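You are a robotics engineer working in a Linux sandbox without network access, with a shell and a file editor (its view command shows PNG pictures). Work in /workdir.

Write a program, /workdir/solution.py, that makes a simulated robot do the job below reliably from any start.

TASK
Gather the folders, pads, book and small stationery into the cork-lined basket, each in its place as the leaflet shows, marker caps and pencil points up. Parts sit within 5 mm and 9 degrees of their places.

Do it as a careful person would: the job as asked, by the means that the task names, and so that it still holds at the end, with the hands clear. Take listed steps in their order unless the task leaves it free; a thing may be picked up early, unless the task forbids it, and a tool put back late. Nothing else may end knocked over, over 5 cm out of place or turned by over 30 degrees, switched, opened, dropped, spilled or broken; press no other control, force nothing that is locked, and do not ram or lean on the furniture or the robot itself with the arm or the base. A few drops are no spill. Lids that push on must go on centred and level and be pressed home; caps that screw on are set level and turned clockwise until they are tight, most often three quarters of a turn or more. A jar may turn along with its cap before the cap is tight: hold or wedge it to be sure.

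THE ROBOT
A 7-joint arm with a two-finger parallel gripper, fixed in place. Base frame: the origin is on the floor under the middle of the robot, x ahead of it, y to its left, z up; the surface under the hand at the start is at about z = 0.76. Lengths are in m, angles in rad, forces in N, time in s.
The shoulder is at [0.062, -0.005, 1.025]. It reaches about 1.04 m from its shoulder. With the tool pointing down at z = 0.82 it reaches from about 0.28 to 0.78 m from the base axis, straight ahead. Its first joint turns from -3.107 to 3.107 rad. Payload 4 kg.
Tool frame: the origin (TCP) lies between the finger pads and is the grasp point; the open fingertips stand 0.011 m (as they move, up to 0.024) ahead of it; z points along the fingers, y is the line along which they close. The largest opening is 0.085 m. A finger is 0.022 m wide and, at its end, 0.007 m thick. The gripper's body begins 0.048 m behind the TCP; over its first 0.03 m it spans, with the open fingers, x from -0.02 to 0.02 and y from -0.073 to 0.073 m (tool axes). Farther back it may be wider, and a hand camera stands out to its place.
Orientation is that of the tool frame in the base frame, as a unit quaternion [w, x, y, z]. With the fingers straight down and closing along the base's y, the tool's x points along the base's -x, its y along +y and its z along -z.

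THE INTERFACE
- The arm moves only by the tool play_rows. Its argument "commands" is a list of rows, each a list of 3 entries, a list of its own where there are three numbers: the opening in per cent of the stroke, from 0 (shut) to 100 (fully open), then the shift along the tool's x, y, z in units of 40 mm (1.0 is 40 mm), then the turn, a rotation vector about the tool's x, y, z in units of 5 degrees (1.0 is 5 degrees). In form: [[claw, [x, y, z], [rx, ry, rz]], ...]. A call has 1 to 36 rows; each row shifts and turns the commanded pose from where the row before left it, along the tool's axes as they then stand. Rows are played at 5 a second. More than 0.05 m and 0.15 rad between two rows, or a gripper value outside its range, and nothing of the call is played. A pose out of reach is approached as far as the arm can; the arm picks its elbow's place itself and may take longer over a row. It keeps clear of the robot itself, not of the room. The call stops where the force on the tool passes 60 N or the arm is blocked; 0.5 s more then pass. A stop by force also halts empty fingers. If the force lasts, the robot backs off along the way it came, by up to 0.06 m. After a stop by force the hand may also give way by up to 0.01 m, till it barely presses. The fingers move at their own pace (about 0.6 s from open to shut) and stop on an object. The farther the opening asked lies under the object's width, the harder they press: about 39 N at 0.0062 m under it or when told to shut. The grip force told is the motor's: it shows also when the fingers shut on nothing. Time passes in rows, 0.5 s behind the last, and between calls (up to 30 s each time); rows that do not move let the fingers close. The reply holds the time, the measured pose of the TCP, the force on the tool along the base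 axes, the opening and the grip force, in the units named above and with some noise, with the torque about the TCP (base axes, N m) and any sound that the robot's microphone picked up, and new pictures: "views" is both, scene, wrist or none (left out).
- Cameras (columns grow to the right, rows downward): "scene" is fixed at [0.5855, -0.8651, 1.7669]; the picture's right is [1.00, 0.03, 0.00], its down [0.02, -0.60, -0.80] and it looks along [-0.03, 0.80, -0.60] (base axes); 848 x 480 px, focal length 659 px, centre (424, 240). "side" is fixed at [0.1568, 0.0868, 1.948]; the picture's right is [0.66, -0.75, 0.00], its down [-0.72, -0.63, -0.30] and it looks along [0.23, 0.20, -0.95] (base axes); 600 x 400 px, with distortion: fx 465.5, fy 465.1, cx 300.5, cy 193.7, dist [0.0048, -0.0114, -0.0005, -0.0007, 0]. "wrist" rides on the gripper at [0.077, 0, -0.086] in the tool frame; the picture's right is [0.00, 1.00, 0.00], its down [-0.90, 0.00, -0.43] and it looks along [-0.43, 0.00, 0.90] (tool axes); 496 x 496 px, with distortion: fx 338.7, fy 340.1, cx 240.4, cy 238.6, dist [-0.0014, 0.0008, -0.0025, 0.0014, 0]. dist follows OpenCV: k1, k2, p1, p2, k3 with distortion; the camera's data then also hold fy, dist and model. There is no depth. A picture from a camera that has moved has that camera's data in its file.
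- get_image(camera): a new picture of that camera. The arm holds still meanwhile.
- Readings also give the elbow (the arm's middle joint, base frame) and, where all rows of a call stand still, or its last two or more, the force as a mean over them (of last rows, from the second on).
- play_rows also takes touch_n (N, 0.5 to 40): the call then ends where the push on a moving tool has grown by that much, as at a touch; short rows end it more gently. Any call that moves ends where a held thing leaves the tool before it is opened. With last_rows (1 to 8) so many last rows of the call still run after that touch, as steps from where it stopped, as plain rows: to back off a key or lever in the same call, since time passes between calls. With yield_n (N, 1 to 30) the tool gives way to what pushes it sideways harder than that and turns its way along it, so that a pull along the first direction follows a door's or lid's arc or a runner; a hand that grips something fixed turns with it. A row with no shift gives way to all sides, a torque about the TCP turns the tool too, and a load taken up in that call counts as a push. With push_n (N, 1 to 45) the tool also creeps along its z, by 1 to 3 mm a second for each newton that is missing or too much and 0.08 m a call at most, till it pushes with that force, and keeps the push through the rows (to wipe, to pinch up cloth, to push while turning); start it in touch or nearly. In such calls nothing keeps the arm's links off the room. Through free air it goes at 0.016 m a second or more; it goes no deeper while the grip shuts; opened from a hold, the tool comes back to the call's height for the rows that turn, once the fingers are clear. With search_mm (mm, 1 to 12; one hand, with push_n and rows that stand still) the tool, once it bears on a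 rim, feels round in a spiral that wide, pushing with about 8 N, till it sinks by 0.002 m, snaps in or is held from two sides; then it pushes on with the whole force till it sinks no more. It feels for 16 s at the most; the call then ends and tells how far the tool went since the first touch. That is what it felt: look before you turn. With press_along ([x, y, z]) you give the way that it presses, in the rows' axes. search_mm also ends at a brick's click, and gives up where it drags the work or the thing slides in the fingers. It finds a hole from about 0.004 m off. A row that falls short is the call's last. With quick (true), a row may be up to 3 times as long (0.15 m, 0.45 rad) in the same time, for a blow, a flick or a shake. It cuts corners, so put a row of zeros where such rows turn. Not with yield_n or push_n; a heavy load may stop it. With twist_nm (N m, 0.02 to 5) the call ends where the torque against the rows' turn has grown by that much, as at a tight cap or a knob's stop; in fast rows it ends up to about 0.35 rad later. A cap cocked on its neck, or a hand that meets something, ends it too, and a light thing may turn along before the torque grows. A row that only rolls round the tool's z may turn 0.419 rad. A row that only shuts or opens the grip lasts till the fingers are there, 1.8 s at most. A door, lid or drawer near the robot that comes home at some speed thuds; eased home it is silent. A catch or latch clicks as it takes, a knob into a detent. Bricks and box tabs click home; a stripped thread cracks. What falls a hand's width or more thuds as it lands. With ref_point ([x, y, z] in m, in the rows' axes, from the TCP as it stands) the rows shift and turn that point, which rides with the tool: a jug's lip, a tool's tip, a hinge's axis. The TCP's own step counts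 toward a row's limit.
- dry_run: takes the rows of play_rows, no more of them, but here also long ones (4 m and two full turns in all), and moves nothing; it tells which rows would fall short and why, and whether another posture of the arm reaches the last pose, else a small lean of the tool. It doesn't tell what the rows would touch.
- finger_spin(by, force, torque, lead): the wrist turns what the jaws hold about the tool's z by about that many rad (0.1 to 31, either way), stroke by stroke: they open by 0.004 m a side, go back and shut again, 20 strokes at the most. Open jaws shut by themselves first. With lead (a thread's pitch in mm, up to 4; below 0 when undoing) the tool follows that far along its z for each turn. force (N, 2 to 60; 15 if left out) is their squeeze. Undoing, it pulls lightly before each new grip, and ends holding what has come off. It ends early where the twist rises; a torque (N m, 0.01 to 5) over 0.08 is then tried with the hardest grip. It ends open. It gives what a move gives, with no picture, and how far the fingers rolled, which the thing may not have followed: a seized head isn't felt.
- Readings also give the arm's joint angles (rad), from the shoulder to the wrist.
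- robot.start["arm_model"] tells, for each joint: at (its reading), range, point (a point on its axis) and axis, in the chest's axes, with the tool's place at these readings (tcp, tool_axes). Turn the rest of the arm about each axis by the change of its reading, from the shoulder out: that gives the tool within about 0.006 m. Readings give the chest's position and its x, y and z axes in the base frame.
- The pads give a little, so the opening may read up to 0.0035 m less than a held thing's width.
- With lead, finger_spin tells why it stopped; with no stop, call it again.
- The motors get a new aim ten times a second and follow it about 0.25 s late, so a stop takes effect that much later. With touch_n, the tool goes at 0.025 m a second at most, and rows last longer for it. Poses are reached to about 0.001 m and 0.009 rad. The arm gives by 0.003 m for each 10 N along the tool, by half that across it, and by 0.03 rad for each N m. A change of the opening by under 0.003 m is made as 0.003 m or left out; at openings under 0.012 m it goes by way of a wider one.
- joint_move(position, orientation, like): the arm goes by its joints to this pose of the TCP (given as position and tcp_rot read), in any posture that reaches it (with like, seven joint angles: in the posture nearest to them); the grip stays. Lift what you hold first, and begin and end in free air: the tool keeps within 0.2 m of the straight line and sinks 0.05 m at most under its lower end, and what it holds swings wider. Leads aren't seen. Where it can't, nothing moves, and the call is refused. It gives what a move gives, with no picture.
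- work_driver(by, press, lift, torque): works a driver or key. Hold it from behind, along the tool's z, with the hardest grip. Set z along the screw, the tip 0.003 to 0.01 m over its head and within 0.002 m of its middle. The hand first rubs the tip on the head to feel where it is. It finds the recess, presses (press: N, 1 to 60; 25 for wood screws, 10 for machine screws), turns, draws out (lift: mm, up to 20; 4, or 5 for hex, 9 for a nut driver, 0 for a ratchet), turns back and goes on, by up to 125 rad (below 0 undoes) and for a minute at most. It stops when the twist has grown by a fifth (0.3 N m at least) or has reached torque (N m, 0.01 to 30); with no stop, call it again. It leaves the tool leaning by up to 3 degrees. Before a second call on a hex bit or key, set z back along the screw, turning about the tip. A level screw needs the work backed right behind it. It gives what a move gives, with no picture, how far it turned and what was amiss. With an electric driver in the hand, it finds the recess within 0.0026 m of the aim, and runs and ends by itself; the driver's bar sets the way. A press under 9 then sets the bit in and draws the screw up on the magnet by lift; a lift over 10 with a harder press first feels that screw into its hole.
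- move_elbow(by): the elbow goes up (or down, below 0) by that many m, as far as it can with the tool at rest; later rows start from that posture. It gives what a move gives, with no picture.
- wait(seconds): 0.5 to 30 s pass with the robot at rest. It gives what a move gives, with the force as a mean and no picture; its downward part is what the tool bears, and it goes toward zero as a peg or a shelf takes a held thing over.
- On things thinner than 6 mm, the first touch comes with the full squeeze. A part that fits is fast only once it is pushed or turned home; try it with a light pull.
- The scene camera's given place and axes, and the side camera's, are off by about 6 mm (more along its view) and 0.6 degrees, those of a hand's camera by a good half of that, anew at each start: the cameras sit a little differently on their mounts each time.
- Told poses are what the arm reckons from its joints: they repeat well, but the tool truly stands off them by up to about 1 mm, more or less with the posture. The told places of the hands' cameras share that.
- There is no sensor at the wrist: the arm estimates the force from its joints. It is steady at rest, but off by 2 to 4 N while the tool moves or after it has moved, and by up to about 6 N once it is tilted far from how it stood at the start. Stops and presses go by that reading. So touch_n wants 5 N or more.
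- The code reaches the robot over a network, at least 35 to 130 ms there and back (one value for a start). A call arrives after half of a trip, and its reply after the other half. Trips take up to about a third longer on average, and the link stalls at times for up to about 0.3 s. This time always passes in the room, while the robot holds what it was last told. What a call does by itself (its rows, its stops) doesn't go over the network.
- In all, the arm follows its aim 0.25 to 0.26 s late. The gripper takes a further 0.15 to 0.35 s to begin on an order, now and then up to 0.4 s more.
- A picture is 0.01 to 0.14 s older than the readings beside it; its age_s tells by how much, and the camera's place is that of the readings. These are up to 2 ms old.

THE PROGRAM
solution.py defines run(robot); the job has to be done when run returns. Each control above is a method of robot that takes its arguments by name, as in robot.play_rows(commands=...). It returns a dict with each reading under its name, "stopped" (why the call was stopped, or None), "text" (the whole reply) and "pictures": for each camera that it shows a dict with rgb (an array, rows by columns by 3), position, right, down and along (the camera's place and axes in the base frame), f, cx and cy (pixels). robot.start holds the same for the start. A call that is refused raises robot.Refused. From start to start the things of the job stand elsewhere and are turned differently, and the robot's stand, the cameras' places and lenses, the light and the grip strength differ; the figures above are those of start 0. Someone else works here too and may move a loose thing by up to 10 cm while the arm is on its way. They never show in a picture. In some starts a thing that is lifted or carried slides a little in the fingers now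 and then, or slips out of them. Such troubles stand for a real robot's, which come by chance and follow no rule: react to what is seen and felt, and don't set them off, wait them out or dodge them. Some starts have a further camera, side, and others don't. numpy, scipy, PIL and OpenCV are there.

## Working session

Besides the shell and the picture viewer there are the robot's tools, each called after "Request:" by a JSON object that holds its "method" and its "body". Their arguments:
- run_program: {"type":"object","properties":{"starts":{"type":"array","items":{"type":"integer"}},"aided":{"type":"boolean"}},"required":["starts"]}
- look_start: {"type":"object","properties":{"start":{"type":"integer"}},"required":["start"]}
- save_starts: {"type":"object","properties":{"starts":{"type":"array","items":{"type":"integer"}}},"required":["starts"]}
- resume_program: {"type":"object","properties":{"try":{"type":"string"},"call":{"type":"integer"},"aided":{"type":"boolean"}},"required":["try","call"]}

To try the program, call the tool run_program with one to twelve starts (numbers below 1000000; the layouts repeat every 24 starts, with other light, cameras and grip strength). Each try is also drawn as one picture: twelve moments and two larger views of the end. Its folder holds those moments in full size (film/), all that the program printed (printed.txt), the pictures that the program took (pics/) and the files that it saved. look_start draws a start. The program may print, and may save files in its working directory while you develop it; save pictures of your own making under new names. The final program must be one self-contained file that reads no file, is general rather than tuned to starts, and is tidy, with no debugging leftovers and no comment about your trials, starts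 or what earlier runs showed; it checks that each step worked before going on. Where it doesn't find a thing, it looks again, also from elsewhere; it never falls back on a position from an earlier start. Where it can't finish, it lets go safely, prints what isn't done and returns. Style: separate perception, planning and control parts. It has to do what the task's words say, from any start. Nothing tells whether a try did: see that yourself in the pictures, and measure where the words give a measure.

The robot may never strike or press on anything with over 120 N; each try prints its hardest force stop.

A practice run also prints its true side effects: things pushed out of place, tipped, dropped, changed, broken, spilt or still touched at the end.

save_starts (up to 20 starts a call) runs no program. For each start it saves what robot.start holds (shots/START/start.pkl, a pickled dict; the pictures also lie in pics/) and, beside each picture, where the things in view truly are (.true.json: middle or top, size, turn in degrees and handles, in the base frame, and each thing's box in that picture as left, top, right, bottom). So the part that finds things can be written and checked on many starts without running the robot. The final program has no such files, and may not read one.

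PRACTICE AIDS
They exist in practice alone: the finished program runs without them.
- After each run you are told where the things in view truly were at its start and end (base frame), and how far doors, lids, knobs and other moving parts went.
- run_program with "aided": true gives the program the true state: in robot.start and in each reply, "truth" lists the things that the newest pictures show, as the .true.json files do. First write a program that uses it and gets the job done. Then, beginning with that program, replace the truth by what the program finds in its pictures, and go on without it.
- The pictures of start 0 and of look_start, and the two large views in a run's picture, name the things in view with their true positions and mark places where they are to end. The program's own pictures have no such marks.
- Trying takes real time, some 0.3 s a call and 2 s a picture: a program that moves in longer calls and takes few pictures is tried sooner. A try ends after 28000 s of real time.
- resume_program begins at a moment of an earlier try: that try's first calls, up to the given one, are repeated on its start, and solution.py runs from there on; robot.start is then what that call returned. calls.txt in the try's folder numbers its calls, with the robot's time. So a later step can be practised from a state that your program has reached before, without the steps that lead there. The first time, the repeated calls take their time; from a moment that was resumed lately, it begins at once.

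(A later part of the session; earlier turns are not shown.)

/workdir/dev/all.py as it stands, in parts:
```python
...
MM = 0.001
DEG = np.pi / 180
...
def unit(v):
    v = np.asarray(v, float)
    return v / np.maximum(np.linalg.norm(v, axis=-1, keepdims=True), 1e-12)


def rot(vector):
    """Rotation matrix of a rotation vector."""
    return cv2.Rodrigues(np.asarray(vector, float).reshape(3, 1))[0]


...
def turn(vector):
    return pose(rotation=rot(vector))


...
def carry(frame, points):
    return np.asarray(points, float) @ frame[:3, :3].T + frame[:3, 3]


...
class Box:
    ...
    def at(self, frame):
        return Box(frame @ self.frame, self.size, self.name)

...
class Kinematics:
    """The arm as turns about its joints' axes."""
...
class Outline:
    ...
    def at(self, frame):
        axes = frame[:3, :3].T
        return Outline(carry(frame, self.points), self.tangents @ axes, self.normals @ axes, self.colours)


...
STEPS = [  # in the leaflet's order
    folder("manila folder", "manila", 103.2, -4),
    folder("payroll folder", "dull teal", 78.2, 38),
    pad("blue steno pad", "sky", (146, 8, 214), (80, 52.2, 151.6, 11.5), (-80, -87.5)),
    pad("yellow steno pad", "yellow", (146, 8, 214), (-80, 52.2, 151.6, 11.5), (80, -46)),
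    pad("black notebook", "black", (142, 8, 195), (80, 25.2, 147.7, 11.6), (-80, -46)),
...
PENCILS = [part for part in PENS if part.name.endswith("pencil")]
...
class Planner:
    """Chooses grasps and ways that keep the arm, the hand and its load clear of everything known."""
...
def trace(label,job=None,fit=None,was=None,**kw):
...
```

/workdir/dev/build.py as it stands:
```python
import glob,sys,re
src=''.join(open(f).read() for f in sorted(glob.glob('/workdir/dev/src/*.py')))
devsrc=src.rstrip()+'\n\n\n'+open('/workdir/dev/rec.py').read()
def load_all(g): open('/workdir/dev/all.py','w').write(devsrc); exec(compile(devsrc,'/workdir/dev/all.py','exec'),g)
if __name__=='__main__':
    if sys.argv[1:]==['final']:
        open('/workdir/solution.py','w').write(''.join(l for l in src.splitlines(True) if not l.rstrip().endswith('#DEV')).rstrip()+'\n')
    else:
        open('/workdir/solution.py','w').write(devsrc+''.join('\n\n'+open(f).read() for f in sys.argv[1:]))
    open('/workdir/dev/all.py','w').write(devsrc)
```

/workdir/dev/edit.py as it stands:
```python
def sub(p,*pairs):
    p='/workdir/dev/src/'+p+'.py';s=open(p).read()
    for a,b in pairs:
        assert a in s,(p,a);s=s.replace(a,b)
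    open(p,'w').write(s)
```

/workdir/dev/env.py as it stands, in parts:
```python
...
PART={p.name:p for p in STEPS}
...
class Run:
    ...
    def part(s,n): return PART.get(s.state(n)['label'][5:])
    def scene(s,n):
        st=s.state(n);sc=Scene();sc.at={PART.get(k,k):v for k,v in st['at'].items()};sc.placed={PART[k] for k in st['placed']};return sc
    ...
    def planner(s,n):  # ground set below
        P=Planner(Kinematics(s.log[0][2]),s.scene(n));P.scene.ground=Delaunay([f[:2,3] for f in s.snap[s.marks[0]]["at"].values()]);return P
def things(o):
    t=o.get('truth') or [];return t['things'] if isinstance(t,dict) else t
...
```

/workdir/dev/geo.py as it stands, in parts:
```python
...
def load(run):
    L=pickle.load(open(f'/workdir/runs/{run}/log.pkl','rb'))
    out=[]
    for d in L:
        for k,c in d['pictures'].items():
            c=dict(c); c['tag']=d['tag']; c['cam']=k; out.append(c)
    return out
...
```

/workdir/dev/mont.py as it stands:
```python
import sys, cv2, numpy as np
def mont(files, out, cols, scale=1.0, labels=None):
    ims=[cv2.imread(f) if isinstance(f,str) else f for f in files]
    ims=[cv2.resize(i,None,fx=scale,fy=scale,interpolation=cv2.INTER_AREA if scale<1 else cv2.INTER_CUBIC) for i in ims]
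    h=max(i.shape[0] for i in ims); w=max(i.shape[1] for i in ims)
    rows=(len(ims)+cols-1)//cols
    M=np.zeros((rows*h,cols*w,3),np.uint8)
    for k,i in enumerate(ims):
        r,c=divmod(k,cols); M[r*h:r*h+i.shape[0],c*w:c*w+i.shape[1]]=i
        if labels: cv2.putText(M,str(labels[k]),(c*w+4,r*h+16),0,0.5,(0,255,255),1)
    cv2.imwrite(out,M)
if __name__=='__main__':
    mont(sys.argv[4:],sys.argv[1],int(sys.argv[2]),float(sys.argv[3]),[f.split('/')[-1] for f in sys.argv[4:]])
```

Request:
{"method": "run_program", "body": {"starts": [42,38,43,36,41,124,40], "aided": true}}

```text
start 42: the program ran to its end; ended at 587 s after 240 calls; force stops 0; side effects: none; picture: runs/029_start42/film.png
truly, at the start (base frame, m): manila folder middle [0.19, 0.671, 0.878], turned 31.0 degrees; payroll folder middle [0.168, 0.707, 0.878], turned 31.0 degrees; steno pad middle [0.282, 0.672, 0.872], turned 31.0 degrees; steno pad middle [0.166, 0.554, 0.872], turned 31.0 degrees; spiral notebook middle [0.303, 0.636, 0.862], turned 31.0 degrees; spiral notebook middle [0.144, 0.59, 0.862], turned 31.0 degrees; paperback book middle [0.307, 0.59, 0.852], turned 31.0 degrees; battery pack middle [0.178, 0.513, 0.82], turned 31.0 degrees; pencil middle [0.648, 0.135, 0.779], turned -48.0 degrees; pencil middle [0.701, 0.076, 0.779], turned -48.0 degrees; flip chart marker middle [0.675, 0.105, 0.783], turned -48.0 degrees; flip chart marker middle [0.729, 0.045, 0.783], turned -48.0 degrees; flip chart marker middle [0.622, 0.165, 0.783], turned -48.0 degrees; stapler middle [0.441, 0.134, 0.774], turned 33.0 degrees; stapler middle [0.248, 0.352, 0.774], turned 163.0 degrees; wall charger middle [0.624, -0.041, 0.79], turned 54.0 degrees
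truly, at the end (base frame, m): manila folder middle [0.554, 0.442, 0.88], turned -45.0 degrees; payroll folder middle [0.533, 0.425, 0.88], turned -45.0 degrees; steno pad middle [0.282, 0.672, 0.872], turned 31.0 degrees; steno pad middle [0.569, 0.347, 0.875], turned -45.0 degrees; spiral notebook middle [0.303, 0.636, 0.862], turned 31.0 degrees; spiral notebook middle [0.144, 0.59, 0.862], turned 31.0 degrees; paperback book middle [0.307, 0.59, 0.852], turned 31.0 degrees; battery pack middle [0.178, 0.513, 0.82], turned 31.0 degrees; pencil middle [0.648, 0.135, 0.779], turned -48.0 degrees; pencil middle [0.701, 0.076, 0.779], turned -48.0 degrees; flip chart marker middle [0.675, 0.105, 0.783], turned -48.0 degrees; flip chart marker middle [0.729, 0.045, 0.783], turned -48.0 degrees; flip chart marker middle [0.622, 0.165, 0.783], turned -48.0 degrees; stapler middle [0.441, 0.134, 0.774], turned 33.0 degrees; stapler middle [0.248, 0.352, 0.774], turned 163.0 degrees; wall charger middle [0.624, -0.041, 0.79], turned 54.0 degrees

start 38: the program ran to its end; ended at 561 s after 229 calls; force stops 0; side effects: none; picture: runs/029_start38/film.png
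truly, at the start (base frame, m): manila folder middle [0.255, 0.625, 0.878], turned 40.0 degrees; payroll folder middle [0.227, 0.657, 0.878], turned 40.0 degrees; steno pad middle [0.345, 0.642, 0.872], turned 40.0 degrees; steno pad middle [0.25, 0.507, 0.872], turned 40.0 degrees; spiral notebook middle [0.372, 0.61, 0.862], turned 40.0 degrees; spiral notebook middle [0.223, 0.539, 0.862], turned 40.0 degrees; paperback book middle [0.384, 0.565, 0.852], turned 40.0 degrees; battery pack middle [0.269, 0.468, 0.82], turned 40.0 degrees; pencil middle [0.737, 0.147, 0.779], turned -49.0 degrees; pencil middle [0.79, 0.087, 0.779], turned -49.0 degrees; flip chart marker middle [0.764, 0.117, 0.783], turned -49.0 degrees; flip chart marker middle [0.816, 0.056, 0.783], turned -49.0 degrees; flip chart marker middle [0.711, 0.177, 0.783], turned -49.0 degrees; stapler middle [0.612, 0.036, 0.774], turned 40.0 degrees; stapler middle [0.338, 0.255, 0.774], turned -9.0 degrees; wall charger middle [0.685, -0.072, 0.79], turned -68.0 degrees
truly, at the end (base frame, m): manila folder middle [0.589, 0.405, 0.88], turned -45.0 degrees; payroll folder middle [0.576, 0.388, 0.881], turned -45.0 degrees; steno pad middle [0.345, 0.642, 0.872], turned 40.0 degrees; steno pad middle [0.607, 0.31, 0.875], turned -45.0 degrees; spiral notebook middle [0.372, 0.61, 0.862], turned 40.0 degrees; spiral notebook middle [0.223, 0.539, 0.862], turned 40.0 degrees; paperback book middle [0.384, 0.565, 0.852], turned 40.0 degrees; battery pack middle [0.269, 0.468, 0.82], turned 40.0 degrees; pencil middle [0.737, 0.147, 0.779], turned -49.0 degrees; pencil middle [0.79, 0.087, 0.779], turned -49.0 degrees; flip chart marker middle [0.764, 0.117, 0.783], turned -49.0 degrees; flip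 chart marker middle [0.816, 0.056, 0.783], turned -49.0 degrees; flip chart marker middle [0.711, 0.177, 0.783], turned -49.0 degrees; stapler middle [0.612, 0.036, 0.774], turned 40.0 degrees; stapler middle [0.338, 0.255, 0.774], turned -9.0 degrees; wall charger middle [0.685, -0.072, 0.79], turned -68.0 degrees

start 43: the program ran to its end; ended at 631 s after 253 calls; force stops 0; side effects: none; picture: runs/029_start43/film.png
truly, at the start (base frame, m): manila folder middle [0.076, 0.686, 0.878], turned 38.0 degrees; payroll folder middle [0.05, 0.719, 0.878], turned 38.0 degrees; steno pad middle [0.167, 0.7, 0.872], turned 38.0 degrees; steno pad middle [0.068, 0.568, 0.872], turned 38.0 degrees; spiral notebook middle [0.193, 0.667, 0.862], turned 38.0 degrees; spiral notebook middle [0.042, 0.601, 0.862], turned 38.0 degrees; paperback book middle [0.204, 0.622, 0.852], turned 38.0 degrees; battery pack middle [0.086, 0.529, 0.82], turned 38.0 degrees; pencil middle [0.553, 0.277, 0.779], turned -45.0 degrees; pencil middle [0.609, 0.22, 0.779], turned -45.0 degrees; flip chart marker middle [0.582, 0.247, 0.783], turned -45.0 degrees; flip chart marker middle [0.638, 0.191, 0.783], turned -45.0 degrees; flip chart marker middle [0.526, 0.304, 0.783], turned -45.0 degrees; stapler middle [0.288, 0.222, 0.774], turned -45.0 degrees; stapler middle [0.046, 0.405, 0.774], turned -48.0 degrees; wall charger middle [0.585, 0.06, 0.79], turned 123.0 degrees
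truly, at the end (base frame, m): manila folder middle [0.411, 0.512, 0.88], turned -45.0 degrees; payroll folder middle [0.394, 0.496, 0.88], turned -45.0 degrees; steno pad middle [0.167, 0.7, 0.872], turned 38.0 degrees; steno pad middle [0.436, 0.425, 0.875], turned -45.0 degrees; spiral notebook middle [0.193, 0.667, 0.862], turned 38.0 degrees; spiral notebook middle [0.042, 0.601, 0.862], turned 38.0 degrees; paperback book middle [0.204, 0.622, 0.852], turned 38.0 degrees; battery pack middle [0.086, 0.529, 0.82], turned 38.0 degrees; pencil middle [0.553, 0.277, 0.779], turned -45.0 degrees; pencil middle [0.609, 0.22, 0.779], turned -45.0 degrees; flip chart marker middle [0.582, 0.247, 0.783], turned -45.0 degrees; flip chart marker middle [0.638, 0.191, 0.783], turned -45.0 degrees; flip chart marker middle [0.526, 0.304, 0.783], turned -45.0 degrees; stapler middle [0.288, 0.222, 0.774], turned -45.0 degrees; stapler middle [0.046, 0.405, 0.774], turned -48.0 degrees; wall charger middle [0.585, 0.06, 0.79], turned 123.0 degrees

start 36: the program ran to its end; ended at 506 s after 221 calls; force stops 0; side effects: tidy blue pad is still touched; picture: runs/029_start36/film.png
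truly, at the start (base frame, m): manila folder middle [0.227, 0.637, 0.878], turned 41.0 degrees; payroll folder middle [0.199, 0.668, 0.878], turned 41.0 degrees; steno pad middle [0.317, 0.655, 0.872], turned 41.0 degrees; steno pad middle [0.224, 0.518, 0.872], turned 41.0 degrees; spiral notebook middle [0.345, 0.624, 0.862], turned 41.0 degrees; spiral notebook middle [0.197, 0.55, 0.862], turned 41.0 degrees; paperback book middle [0.357, 0.579, 0.852], turned 41.0 degrees; battery pack middle [0.244, 0.48, 0.82], turned 41.0 degrees; pencil middle [0.727, 0.141, 0.779], turned -73.0 degrees; pencil middle [0.75, 0.064, 0.779], turned -73.0 degrees; flip chart marker middle [0.739, 0.102, 0.783], turned -73.0 degrees; flip chart marker middle [0.762, 0.025, 0.783], turned -73.0 degrees; flip chart marker middle [0.715, 0.178, 0.783], turned -73.0 degrees; stapler middle [0.344, 0.19, 0.774], turned -47.0 degrees; stapler middle [0.172, 0.32, 0.774], turned -59.0 degrees; wall charger middle [0.609, -0.072, 0.79], turned 16.0 degrees
truly, at the end (base frame, m): manila folder middle [0.518, 0.405, 0.88], turned -45.0 degrees; payroll folder middle [0.494, 0.386, 0.88], turned -45.0 degrees; steno pad middle [0.317, 0.655, 0.872], turned 41.0 degrees; steno pad middle [0.537, 0.311, 0.936], turned -45.0 degrees; spiral notebook middle [0.345, 0.624, 0.862], turned 41.0 degrees; spiral notebook middle [0.197, 0.55, 0.862], turned 41.0 degrees; paperback book middle [0.357, 0.579, 0.852], turned 41.0 degrees; battery pack middle [0.244, 0.48, 0.82], turned 41.0 degrees; pencil middle [0.727, 0.141, 0.779], turned -73.0 degrees; pencil middle [0.75, 0.064, 0.779], turned -73.0 degrees; flip chart marker middle [0.739, 0.102, 0.783], turned -73.0 degrees; flip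 chart marker middle [0.762, 0.025, 0.783], turned -73.0 degrees; flip chart marker middle [0.715, 0.178, 0.783], turned -73.0 degrees; stapler middle [0.344, 0.19, 0.774], turned -47.0 degrees; stapler middle [0.172, 0.32, 0.774], turned -59.0 degrees; wall charger middle [0.609, -0.072, 0.79], turned 16.0 degrees
Stopped: it does not go into its pocket.

start 41: the program ran to its end; ended at 563 s after 241 calls; force stops 0; side effects: tidy blue pad is still touched; picture: runs/029_start41/film.png
truly, at the start (base frame, m): manila folder middle [0.133, 0.663, 0.878], turned 60.0 degrees; payroll folder middle [0.097, 0.684, 0.878], turned 60.0 degrees; steno pad middle [0.213, 0.709, 0.872], turned 60.0 degrees; steno pad middle [0.169, 0.55, 0.872], turned 60.0 degrees; spiral notebook middle [0.249, 0.688, 0.862], turned 60.0 degrees; spiral notebook middle [0.133, 0.571, 0.862], turned 60.0 degrees; paperback book middle [0.275, 0.65, 0.852], turned 60.0 degrees; battery pack middle [0.2, 0.52, 0.82], turned 60.0 degrees; pencil middle [0.656, 0.226, 0.779], turned -37.0 degrees; pencil middle [0.72, 0.177, 0.779], turned -37.0 degrees; flip chart marker middle [0.688, 0.201, 0.783], turned -37.0 degrees; flip chart marker middle [0.752, 0.153, 0.783], turned -37.0 degrees; flip chart marker middle [0.625, 0.249, 0.783], turned -37.0 degrees; stapler middle [0.415, 0.178, 0.774], turned 102.0 degrees; stapler middle [0.345, 0.236, 0.774], turned 60.0 degrees; wall charger middle [0.236, 0.354, 0.79], turned -42.0 degrees
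truly, at the end (base frame, m): manila folder middle [0.52, 0.476, 0.88], turned -45.0 degrees; payroll folder middle [0.494, 0.456, 0.88], turned -45.0 degrees; steno pad middle [0.213, 0.709, 0.872], turned 60.0 degrees; steno pad middle [0.538, 0.383, 0.937], turned -45.0 degrees; spiral notebook middle [0.249, 0.688, 0.862], turned 60.0 degrees; spiral notebook middle [0.133, 0.571, 0.862], turned 60.0 degrees; paperback book middle [0.275, 0.65, 0.852], turned 60.0 degrees; battery pack middle [0.2, 0.52, 0.82], turned 60.0 degrees; pencil middle [0.656, 0.226, 0.779], turned -37.0 degrees; pencil middle [0.72, 0.177, 0.779], turned -37.0 degrees; flip chart marker middle [0.688, 0.201, 0.783], turned -37.0 degrees; flip chart marker middle [0.752, 0.153, 0.783], turned -37.0 degrees; flip chart marker middle [0.625, 0.249, 0.783], turned -37.0 degrees; stapler middle [0.415, 0.178, 0.774], turned 102.0 degrees; stapler middle [0.345, 0.236, 0.774], turned 60.0 degrees; wall charger middle [0.236, 0.354, 0.79], turned -42.0 degrees
Stopped: it does not go into its pocket.

start 124: the program ran to its end; ended at 575 s after 249 calls; force stops 0; side effects: none; picture: runs/029_start124/film.png
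truly, at the start (base frame, m): manila folder middle [0.51, 0.337, 0.878], turned -2.0 degrees; payroll folder middle [0.512, 0.379, 0.878], turned -2.0 degrees; steno pad middle [0.588, 0.288, 0.872], turned -2.0 degrees; steno pad middle [0.426, 0.253, 0.872], turned -2.0 degrees; spiral notebook middle [0.586, 0.246, 0.862], turned -2.0 degrees; spiral notebook middle [0.428, 0.295, 0.862], turned -2.0 degrees; paperback book middle [0.565, 0.205, 0.852], turned -2.0 degrees; battery pack middle [0.415, 0.211, 0.82], turned -2.0 degrees; pencil middle [0.514, -0.317, 0.779], turned -89.0 degrees; pencil middle [0.515, -0.397, 0.779], turned -89.0 degrees; flip chart marker middle [0.515, -0.358, 0.783], turned -89.0 degrees; flip chart marker middle [0.516, -0.438, 0.783], turned -89.0 degrees; flip chart marker middle [0.513, -0.278, 0.783], turned -89.0 degrees; stapler middle [0.306, -0.163, 0.774], turned -103.0 degrees; stapler middle [0.319, 0.089, 0.774], turned 43.0 degrees; wall charger middle [0.373, -0.273, 0.79], turned -58.0 degrees
truly, at the end (base frame, m): manila folder middle [0.603, -0.03, 0.88], turned -90.0 degrees; payroll folder middle [0.577, -0.034, 0.88], turned -90.0 degrees; steno pad middle [0.588, 0.288, 0.872], turned -2.0 degrees; steno pad middle [0.558, -0.113, 0.875], turned -90.0 degrees; spiral notebook middle [0.586, 0.246, 0.862], turned -2.0 degrees; spiral notebook middle [0.428, 0.295, 0.862], turned -2.0 degrees; paperback book middle [0.565, 0.205, 0.852], turned -2.0 degrees; battery pack middle [0.415, 0.211, 0.82], turned -2.0 degrees; pencil middle [0.514, -0.317, 0.779], turned -89.0 degrees; pencil middle [0.515, -0.397, 0.779], turned -89.0 degrees; flip chart marker middle [0.515, -0.358, 0.783], turned -89.0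 degrees; flip chart marker middle [0.516, -0.438, 0.783], turned -89.0 degrees; flip chart marker middle [0.513, -0.278, 0.783], turned -89.0 degrees; stapler middle [0.306, -0.163, 0.774], turned -103.0 degrees; stapler middle [0.319, 0.089, 0.774], turned 43.0 degrees; wall charger middle [0.373, -0.273, 0.79], turned -58.0 degrees

start 40: the program ran to its end; ended at 575 s after 243 calls; force stops 0; side effects: none; picture: runs/029_start40/film.png
truly, at the start (base frame, m): manila folder middle [0.475, 0.436, 0.878], turned 21.0 degrees; payroll folder middle [0.46, 0.476, 0.878], turned 21.0 degrees; steno pad middle [0.566, 0.423, 0.872], turned 21.0 degrees; steno pad middle [0.432, 0.326, 0.872], turned 21.0 degrees; spiral notebook middle [0.581, 0.384, 0.862], turned 21.0 degrees; spiral notebook middle [0.417, 0.365, 0.862], turned 21.0 degrees; paperback book middle [0.578, 0.337, 0.852], turned 21.0 degrees; battery pack middle [0.438, 0.283, 0.82], turned 21.0 degrees; pencil middle [0.509, -0.284, 0.779], turned -80.0 degrees; pencil middle [0.523, -0.363, 0.779], turned -80.0 degrees; flip chart marker middle [0.516, -0.324, 0.783], turned -80.0 degrees; flip chart marker middle [0.53, -0.403, 0.783], turned -80.0 degrees; flip chart marker middle [0.503, -0.245, 0.783], turned -80.0 degrees; stapler middle [0.267, 0.081, 0.774], turned -82.0 degrees; stapler middle [0.321, 0.172, 0.774], turned -96.0 degrees; wall charger middle [0.379, -0.45, 0.79], turned -34.0 degrees
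truly, at the end (base frame, m): manila folder middle [0.603, 0.02, 0.88], turned -90.0 degrees; payroll folder middle [0.58, 0.016, 0.88], turned -90.0 degrees; steno pad middle [0.566, 0.423, 0.872], turned 21.0 degrees; steno pad middle [0.545, -0.059, 0.875], turned -90.0 degrees; spiral notebook middle [0.581, 0.384, 0.862], turned 21.0 degrees; spiral notebook middle [0.417, 0.365, 0.862], turned 21.0 degrees; paperback book middle [0.578, 0.337, 0.852], turned 21.0 degrees; battery pack middle [0.438, 0.283, 0.82], turned 21.0 degrees; pencil middle [0.509, -0.284, 0.779], turned -80.0 degrees; pencil middle [0.523, -0.363, 0.779], turned -80.0 degrees; flip chart marker middle [0.516, -0.324, 0.783], turned -80.0 degrees; flip chart marker middle [0.53, -0.403, 0.783], turned -80.0 degrees; flip chart marker middle [0.503, -0.245, 0.783], turned -80.0 degrees; stapler middle [0.267, 0.081, 0.774], turned -82.0 degrees; stapler middle [0.321, 0.172, 0.774], turned -96.0 degrees; wall charger middle [0.379, -0.45, 0.79], turned -34.0 degrees
```

```bash
cd /workdir && python3 - <<'E'
import numpy as np,glob
A=np.vstack([np.load(f) for f in glob.glob('runs/029*/exp.npy')])
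for v,n in enumerate(['one+open','two+open','one+fast','one+creep']):
    a=A[A[:,1]==v];print(n,len(a),'ok',int((a[:,7]<2).sum()),' '.join('%.1f/%d>%.1f/%d'%tuple(r[4:8]) for r in a if r[7]>0))
E
```

```text
one+open 23 ok 12 0.7/0>-5.0/3 -0.0/1>4.2/2 0.2/0>4.4/2 -0.9/1>3.3/1 1.2/0>3.2/1 -0.6/0>-3.6/2 -1.1/0>-3.2/2 0.3/0>4.5/2 -0.4/0>5.2/3 1.0/1>3.8/3 1.8/1>3.8/2 0.8/1>3.8/2 1.7/1>3.7/2
two+open 23 ok 16 -1.4/1>5.6/3 -2.0/1>5.8/3 1.9/0>-5.9/4 1.2/0>-4.8/3 1.2/0>-5.8/4 1.7/1>-4.7/3 -2.8/0>5.7/4 -2.2/0>-3.2/1
one+fast 24 ok 7 1.4/0>-5.7/4 -1.4/0>7.0/4 0.9/0>4.4/2 1.9/0>-5.2/4 -0.3/0>-4.5/2 0.2/0>-5.8/4 1.2/0>-5.8/4 1.4/0>-5.6/4 1.4/0>-6.6/5 1.7/0>-4.7/3 -0.4/1>-4.6/3 1.0/1>4.5/3 1.0/1>4.5/3 -1.3/0>6.4/5 -1.3/0>5.7/4 -1.2/0>-3.2/1 -1.2/0>5.8/4 1.7/1>3.7/2
one+creep 24 ok 9 0.2/0>-4.1/2 -0.9/1>-3.8/3 0.5/1>-5.9/4 1.2/1>-5.2/3 2.2/0>-5.8/4 1.4/0>-6.6/5 1.4/0>-6.6/5 1.0/0>-5.4/3 1.0/0>3.8/2 -0.4/0>-3.3/2 -0.4/0>-4.0/2 -0.4/0>-3.3/1 -1.3/0>6.4/5 -1.2/0>-4.2/2 -0.3/0>-5.3/3 -0.3/1>5.7/4
```

```bash
cd /workdir/dev && python3 - <<'E'
from edit import sub
sub('e_planning',
('''        A flat part is first tipped farther, till its foot slides to the slot's other wall; against that it stays up.
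        """
        seat, top = self.scene.seat(part), carry(self.scene.at[part], Z * part.size[2])
        lean = self.scene.lean(part, self.scene.at[part])
        tops = [0]
        if part.kind == "flat":
            play = part.mouth[3] - part.size[1]
            tops = [max(np.linalg.norm(lean), play * (part.size[2] / part.depth - 0.8)), -play / 2 - 1.5 * MM]
        drags = [unit(lean) * offset - lean for offset in tops]
''','''        A flat part is first tipped farther, till its foot slides to the slot's other wall; against that it stands best.
        Each attempt touches it at another point, so that one that failed is not repeated.
        """
        seat, frame = self.scene.seat(part), self.scene.at[part]
        lean, top, offsets = self.scene.lean(part, frame), carry(frame, Z * part.size[2]), [0]
        if part.kind == "flat":
            top += seat[:3, 0] * 0.015 * np.sin(2 * attempt)
            play = part.mouth[3] - part.size[1]
            offsets = [max(np.linalg.norm(lean), play * (part.size[2] / part.depth - 0.8)), -play / 2 - 1.5 * MM]
        drags = [unit(lean) * offset - lean for offset in offsets]
'''),
("def nudge(self, part):","def nudge(self, part, attempt):"))
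sub('h_handler',
("def straighten(self, part):","def straighten(self, part, attempt):"),
("self.planner.nudge(part)","self.planner.nudge(part, attempt)"))
sub('i_job',
("ATTEMPTS, REVIEWS = 6, 4","ATTEMPTS, NUDGES, REVIEWS = 6, 9, 4"),
("if nudges == self.ATTEMPTS:","if nudges == self.NUDGES:"),
("self.handler.straighten(part)","self.handler.straighten(part, nudges)"))
sub('d3_scene',('{"flat": 6.5 * MM, "pen": 8.5 * MM}','{"flat": 6 * MM, "pen": 8.5 * MM}'))
E
cd /workdir && python3 dev/build.py && cd dev && cat > t70.py <<'E'
from env import *
# nudge feasibility for every slender part, with all placed
for r in sys.argv[1:]:
    R=Run(r);n=len(R.log)-1;sc=R.scene(n+1);P=Planner(Kinematics(R.log[0][2]),sc);bad=[]
    for p in STEPS: sc.at[p]=sc.seat(p)
    for p in STEPS:
        if p.kind!='flat' and p not in PENCILS: continue
        for h in ((90,270) if p.kind=='flat' else range(0,360,45)):
            for top in (7,14):
                w=rot(Z*h*DEG)@X;sc.at[p]=sc.seat(p)@turn(np.cross(Z,w)*top*MM/p.size[2])
                if P.nudge(p,1) is None: bad.append('%s %d %d'%(p.name,h,top))
        sc.at[p]=sc.seat(p)
    print(r,bad,flush=True)
E
python3 t70.py 027_start38 027_start43 027_start40 027_start41; for s in 36 38 47; do grep -E "inspect.*pencil" ../runs/027_start$s/trace.txt | tail -2; done
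```

```text
027_start38 ['manila folder 90 7', 'manila folder 90 14', 'manila folder 270 7', 'manila folder 270 14', 'payroll folder 90 7', 'payroll folder 90 14', 'payroll folder 270 7', 'payroll folder 270 14', 'blue steno pad 90 7', 'blue steno pad 90 14', 'blue steno pad 270 7', 'blue steno pad 270 14', 'yellow steno pad 90 7', 'yellow steno pad 90 14', 'yellow steno pad 270 7', 'yellow steno pad 270 14', 'black notebook 90 7', 'black notebook 90 14', 'black notebook 270 7', 'black notebook 270 14', 'red notebook 90 7', 'red notebook 90 14', 'red notebook 270 7', 'red notebook 270 14', 'book 90 7', 'book 90 14', 'book 270 7', 'book 270 14', 'left pencil 0 7', 'left pencil 0 14', 'left pencil 45 7', 'left pencil 45 14', 'left pencil 90 7', 'left pencil 90 14', 'left pencil 135 7', 'left pencil 135 14', 'left pencil 180 7', 'left pencil 180 14', 'left pencil 225 7', 'left pencil 225 14', 'left pencil 270 7', 'left pencil 270 14', 'left pencil 315 7', 'left pencil 315 14', 'right pencil 0 7', 'right pencil 0 14', 'right pencil 45 7', 'right pencil 45 14', 'right pencil 90 7', 'right pencil 90 14', 'right pencil 135 7', 'right pencil 135 14', 'right pencil 180 7', 'right pencil 180 14', 'right pencil 225 7', 'right pencil 225 14', 'right pencil 270 7', 'right pencil 270 14', 'right pencil 315 7', 'right pencil 315 14']
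027_start43 ['manila folder 90 7', 'manila folder 90 14', 'manila folder 270 7', 'manila folder 270 14', 'payroll folder 90 7', 'payroll folder 90 14', 'payroll folder 270 7', 'payroll folder 270 14', 'blue steno pad 90 7', 'blue steno pad 90 14', 'blue steno pad 270 7', 'blue steno pad 270 14', 'yellow steno pad 90 7', 'yellow steno pad 90 14', 'yellow steno pad 270 7', 'yellow steno pad 270 14', 'black notebook 90 7', 'black notebook 90 14', 'black notebook 270 7', 'black notebook 270 14', 'red notebook 90 7', 'red notebook 90 14', 'red notebook 270 7', 'red notebook 270 14', 'book 90 7', 'book 90 14', 'book 270 7', 'book 270 14', 'left pencil 0 7', 'left pencil 0 14', 'left pencil 45 7', 'left pencil 45 14', 'left pencil 90 7', 'left pencil 90 14', 'left pencil 135 7', 'left pencil 135 14', 'left pencil 180 7', 'left pencil 180 14', 'left pencil 225 7', 'left pencil 225 14', 'left pencil 270 7', 'left pencil 270 14', 'left pencil 315 7', 'left pencil 315 14', 'right pencil 0 7', 'right pencil 0 14', 'right pencil 45 7', 'right pencil 45 14', 'right pencil 90 7', 'right pencil 90 14', 'right pencil 135 7', 'right pencil 135 14', 'right pencil 180 7', 'right pencil 180 14', 'right pencil 225 7', 'right pencil 225 14', 'right pencil 270 7', 'right pencil 270 14', 'right pencil 315 7', 'right pencil 315 14']
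027_start40 ['manila folder 90 7', 'manila folder 90 14', 'manila folder 270 7', 'manila folder 270 14', 'payroll folder 90 7', 'payroll folder 90 14', 'payroll folder 270 7', 'payroll folder 270 14', 'blue steno pad 90 7', 'blue steno pad 90 14', 'blue steno pad 270 7', 'blue steno pad 270 14', 'yellow steno pad 90 7', 'yellow steno pad 90 14', 'yellow steno pad 270 7', 'yellow steno pad 270 14', 'black notebook 90 7', 'black notebook 90 14', 'black notebook 270 7', 'black notebook 270 14', 'red notebook 90 7', 'red notebook 90 14', 'red notebook 270 7', 'red notebook 270 14', 'book 90 7', 'book 90 14', 'book 270 7', 'book 270 14', 'left pencil 0 7', 'left pencil 0 14', 'left pencil 45 7', 'left pencil 45 14', 'left pencil 90 7', 'left pencil 90 14', 'left pencil 135 7', 'left pencil 135 14', 'left pencil 180 7', 'left pencil 180 14', 'left pencil 225 7', 'left pencil 225 14', 'left pencil 270 7', 'left pencil 270 14', 'left pencil 315 7', 'left pencil 315 14', 'right pencil 0 7', 'right pencil 0 14', 'right pencil 45 7', 'right pencil 45 14', 'right pencil 90 7', 'right pencil 90 14', 'right pencil 135 7', 'right pencil 135 14', 'right pencil 180 7', 'right pencil 180 14', 'right pencil 225 7', 'right pencil 225 14', 'right pencil 270 7', 'right pencil 270 14', 'right pencil 315 7', 'right pencil 315 14']
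027_start41 ['manila folder 90 7', 'manila folder 90 14', 'manila folder 270 7', 'manila folder 270 14', 'payroll folder 90 7', 'payroll folder 90 14', 'payroll folder 270 7', 'payroll folder 270 14', 'blue steno pad 90 7', 'blue steno pad 90 14', 'blue steno pad 270 7', 'blue steno pad 270 14', 'yellow steno pad 90 7', 'yellow steno pad 90 14', 'yellow steno pad 270 7', 'yellow steno pad 270 14', 'black notebook 90 7', 'black notebook 90 14', 'black notebook 270 7', 'black notebook 270 14', 'red notebook 90 7', 'red notebook 90 14', 'red notebook 270 7', 'red notebook 270 14', 'book 90 7', 'book 90 14', 'book 270 7', 'book 270 14', 'left pencil 0 7', 'left pencil 0 14', 'left pencil 45 7', 'left pencil 45 14', 'left pencil 90 7', 'left pencil 90 14', 'left pencil 135 7', 'left pencil 135 14', 'left pencil 180 7', 'left pencil 180 14', 'left pencil 225 7', 'left pencil 225 14', 'left pencil 270 7', 'left pencil 270 14', 'left pencil 315 7', 'left pencil 315 14', 'right pencil 0 7', 'right pencil 0 14', 'right pencil 45 7', 'right pencil 45 14', 'right pencil 90 7', 'right pencil 90 14', 'right pencil 135 7', 'right pencil 135 14', 'right pencil 180 7', 'right pencil 180 14', 'right pencil 225 7', 'right pencil 225 14', 'right pencil 270 7', 'right pencil 270 14', 'right pencil 315 7', 'right pencil 315 14']
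 619 inspect sup 0.76 n 69 part left pencil lean -0.2 7.1 -0.0
 629 inspect sup 0.82 n 68 part left pencil lean 0.0 6.7 -0.0
 599 inspect sup 0.61 n 67 part right pencil lean -3.4 6.0 0.0
 558 inspect sup 0.64 n 65 part left pencil lean -7.3 3.8 -0.0
```

```bash
cd /workdir/dev && sed -i 's/;bad=\[\]/;bad=[];sc.ground=1/' t70.py && python3 t70.py 027_start38 027_start43 027_start40 027_start41 | cut -c1-600
```

```text
027_start38 []
027_start43 []
027_start40 []
027_start41 []
```

```bash
cd /workdir/dev && cat > t71.py <<'E'
from env import *
import re,os
rows=[]
for d in sorted(sum([glob.glob(f'/workdir/runs/{a}*') for a in sys.argv[1:]],[])):
    if not os.path.exists(d+'/snap.pkl'): continue
    R=Run(d.split('/')[-1]);n=len(R.log)-1
    if not R.marks or 'truth' not in R.log[0][2]: continue
    B=R.scene(n+1).at['basket']
    for l in open(R.d+'/trace.txt'):
        m=re.match(r'\s*(\d+) (inspect|seated) sup (\S+) n (\d+) part (\w+ pencil) lean (\S+) (\S+)',l)
        if not m or float(m[3])<0.42: continue
        i=int(m[1]);p=PART[m[5]];g=carry(B@p.seat,p.middle)
        if m[2]=='seated' and R.part(i) is not None: continue
        ts=[t for t in things(R.log[i][2]) if t['name']=='pencil' and np.linalg.norm(np.array(t['centre'])-g)<.014]
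        if ts: rows.append((m[2],np.hypot(float(m[6]),float(m[7])),np.linalg.norm((ts[0]['centre']-g)[:2])*1000,ts[0]['tilt']))
for k in('inspect','seated'):
    print(k,' '.join('%.1f:%.1f/%d'%r[1:] for r in sorted(rows) if r[0]==k and (r[1]>4.5 or r[2]>3)))
E
python3 t71.py 019 020 021 022 024 027
```

```text
inspect 5.3:2.4/2 6.0:4.0/2 6.0:3.1/3 6.0:3.1/3 6.1:4.0/2 6.2:4.0/2 6.6:4.4/3 6.7:4.3/3 6.8:3.3/3 6.9:2.9/3 6.9:3.5/2 6.9:4.3/3 7.1:4.3/3 7.9:4.2/3 8.2:3.7/4 8.7:4.2/4 9.3:4.7/4 9.4:3.6/4 9.5:4.9/3 9.7:3.6/4 10.8:4.3/3 11.1:4.2/3 12.7:5.4/5 12.9:5.7/5 13.1:5.3/5 16.9:7.2/6 17.0:8.4/5
seated 2.7:3.1/0 3.1:3.1/0 5.4:0.9/0 6.0:2.4/2 6.4:4.3/3 6.6:3.1/3 7.0:4.3/3 7.5:3.5/2 7.9:2.9/3 8.7:4.2/4 9.0:3.3/3 9.0:4.9/3 9.4:3.7/4 9.8:4.3/3 11.1:4.2/3 16.9:8.4/5
```

```bash
cd /workdir/dev && python3 - <<'E'
from edit import sub
sub('d3_scene',('"pen": 8.5 * MM}','"pen": 8 * MM}'))
E
cd /workdir && python3 dev/build.py && python3 -c "import solution" && rm -rf dev/src_030 && cp -r dev/src dev/src_030 && df -h /workdir | tail -1
```

```text
/dev/vda        252G   17G   65G  20% /
```

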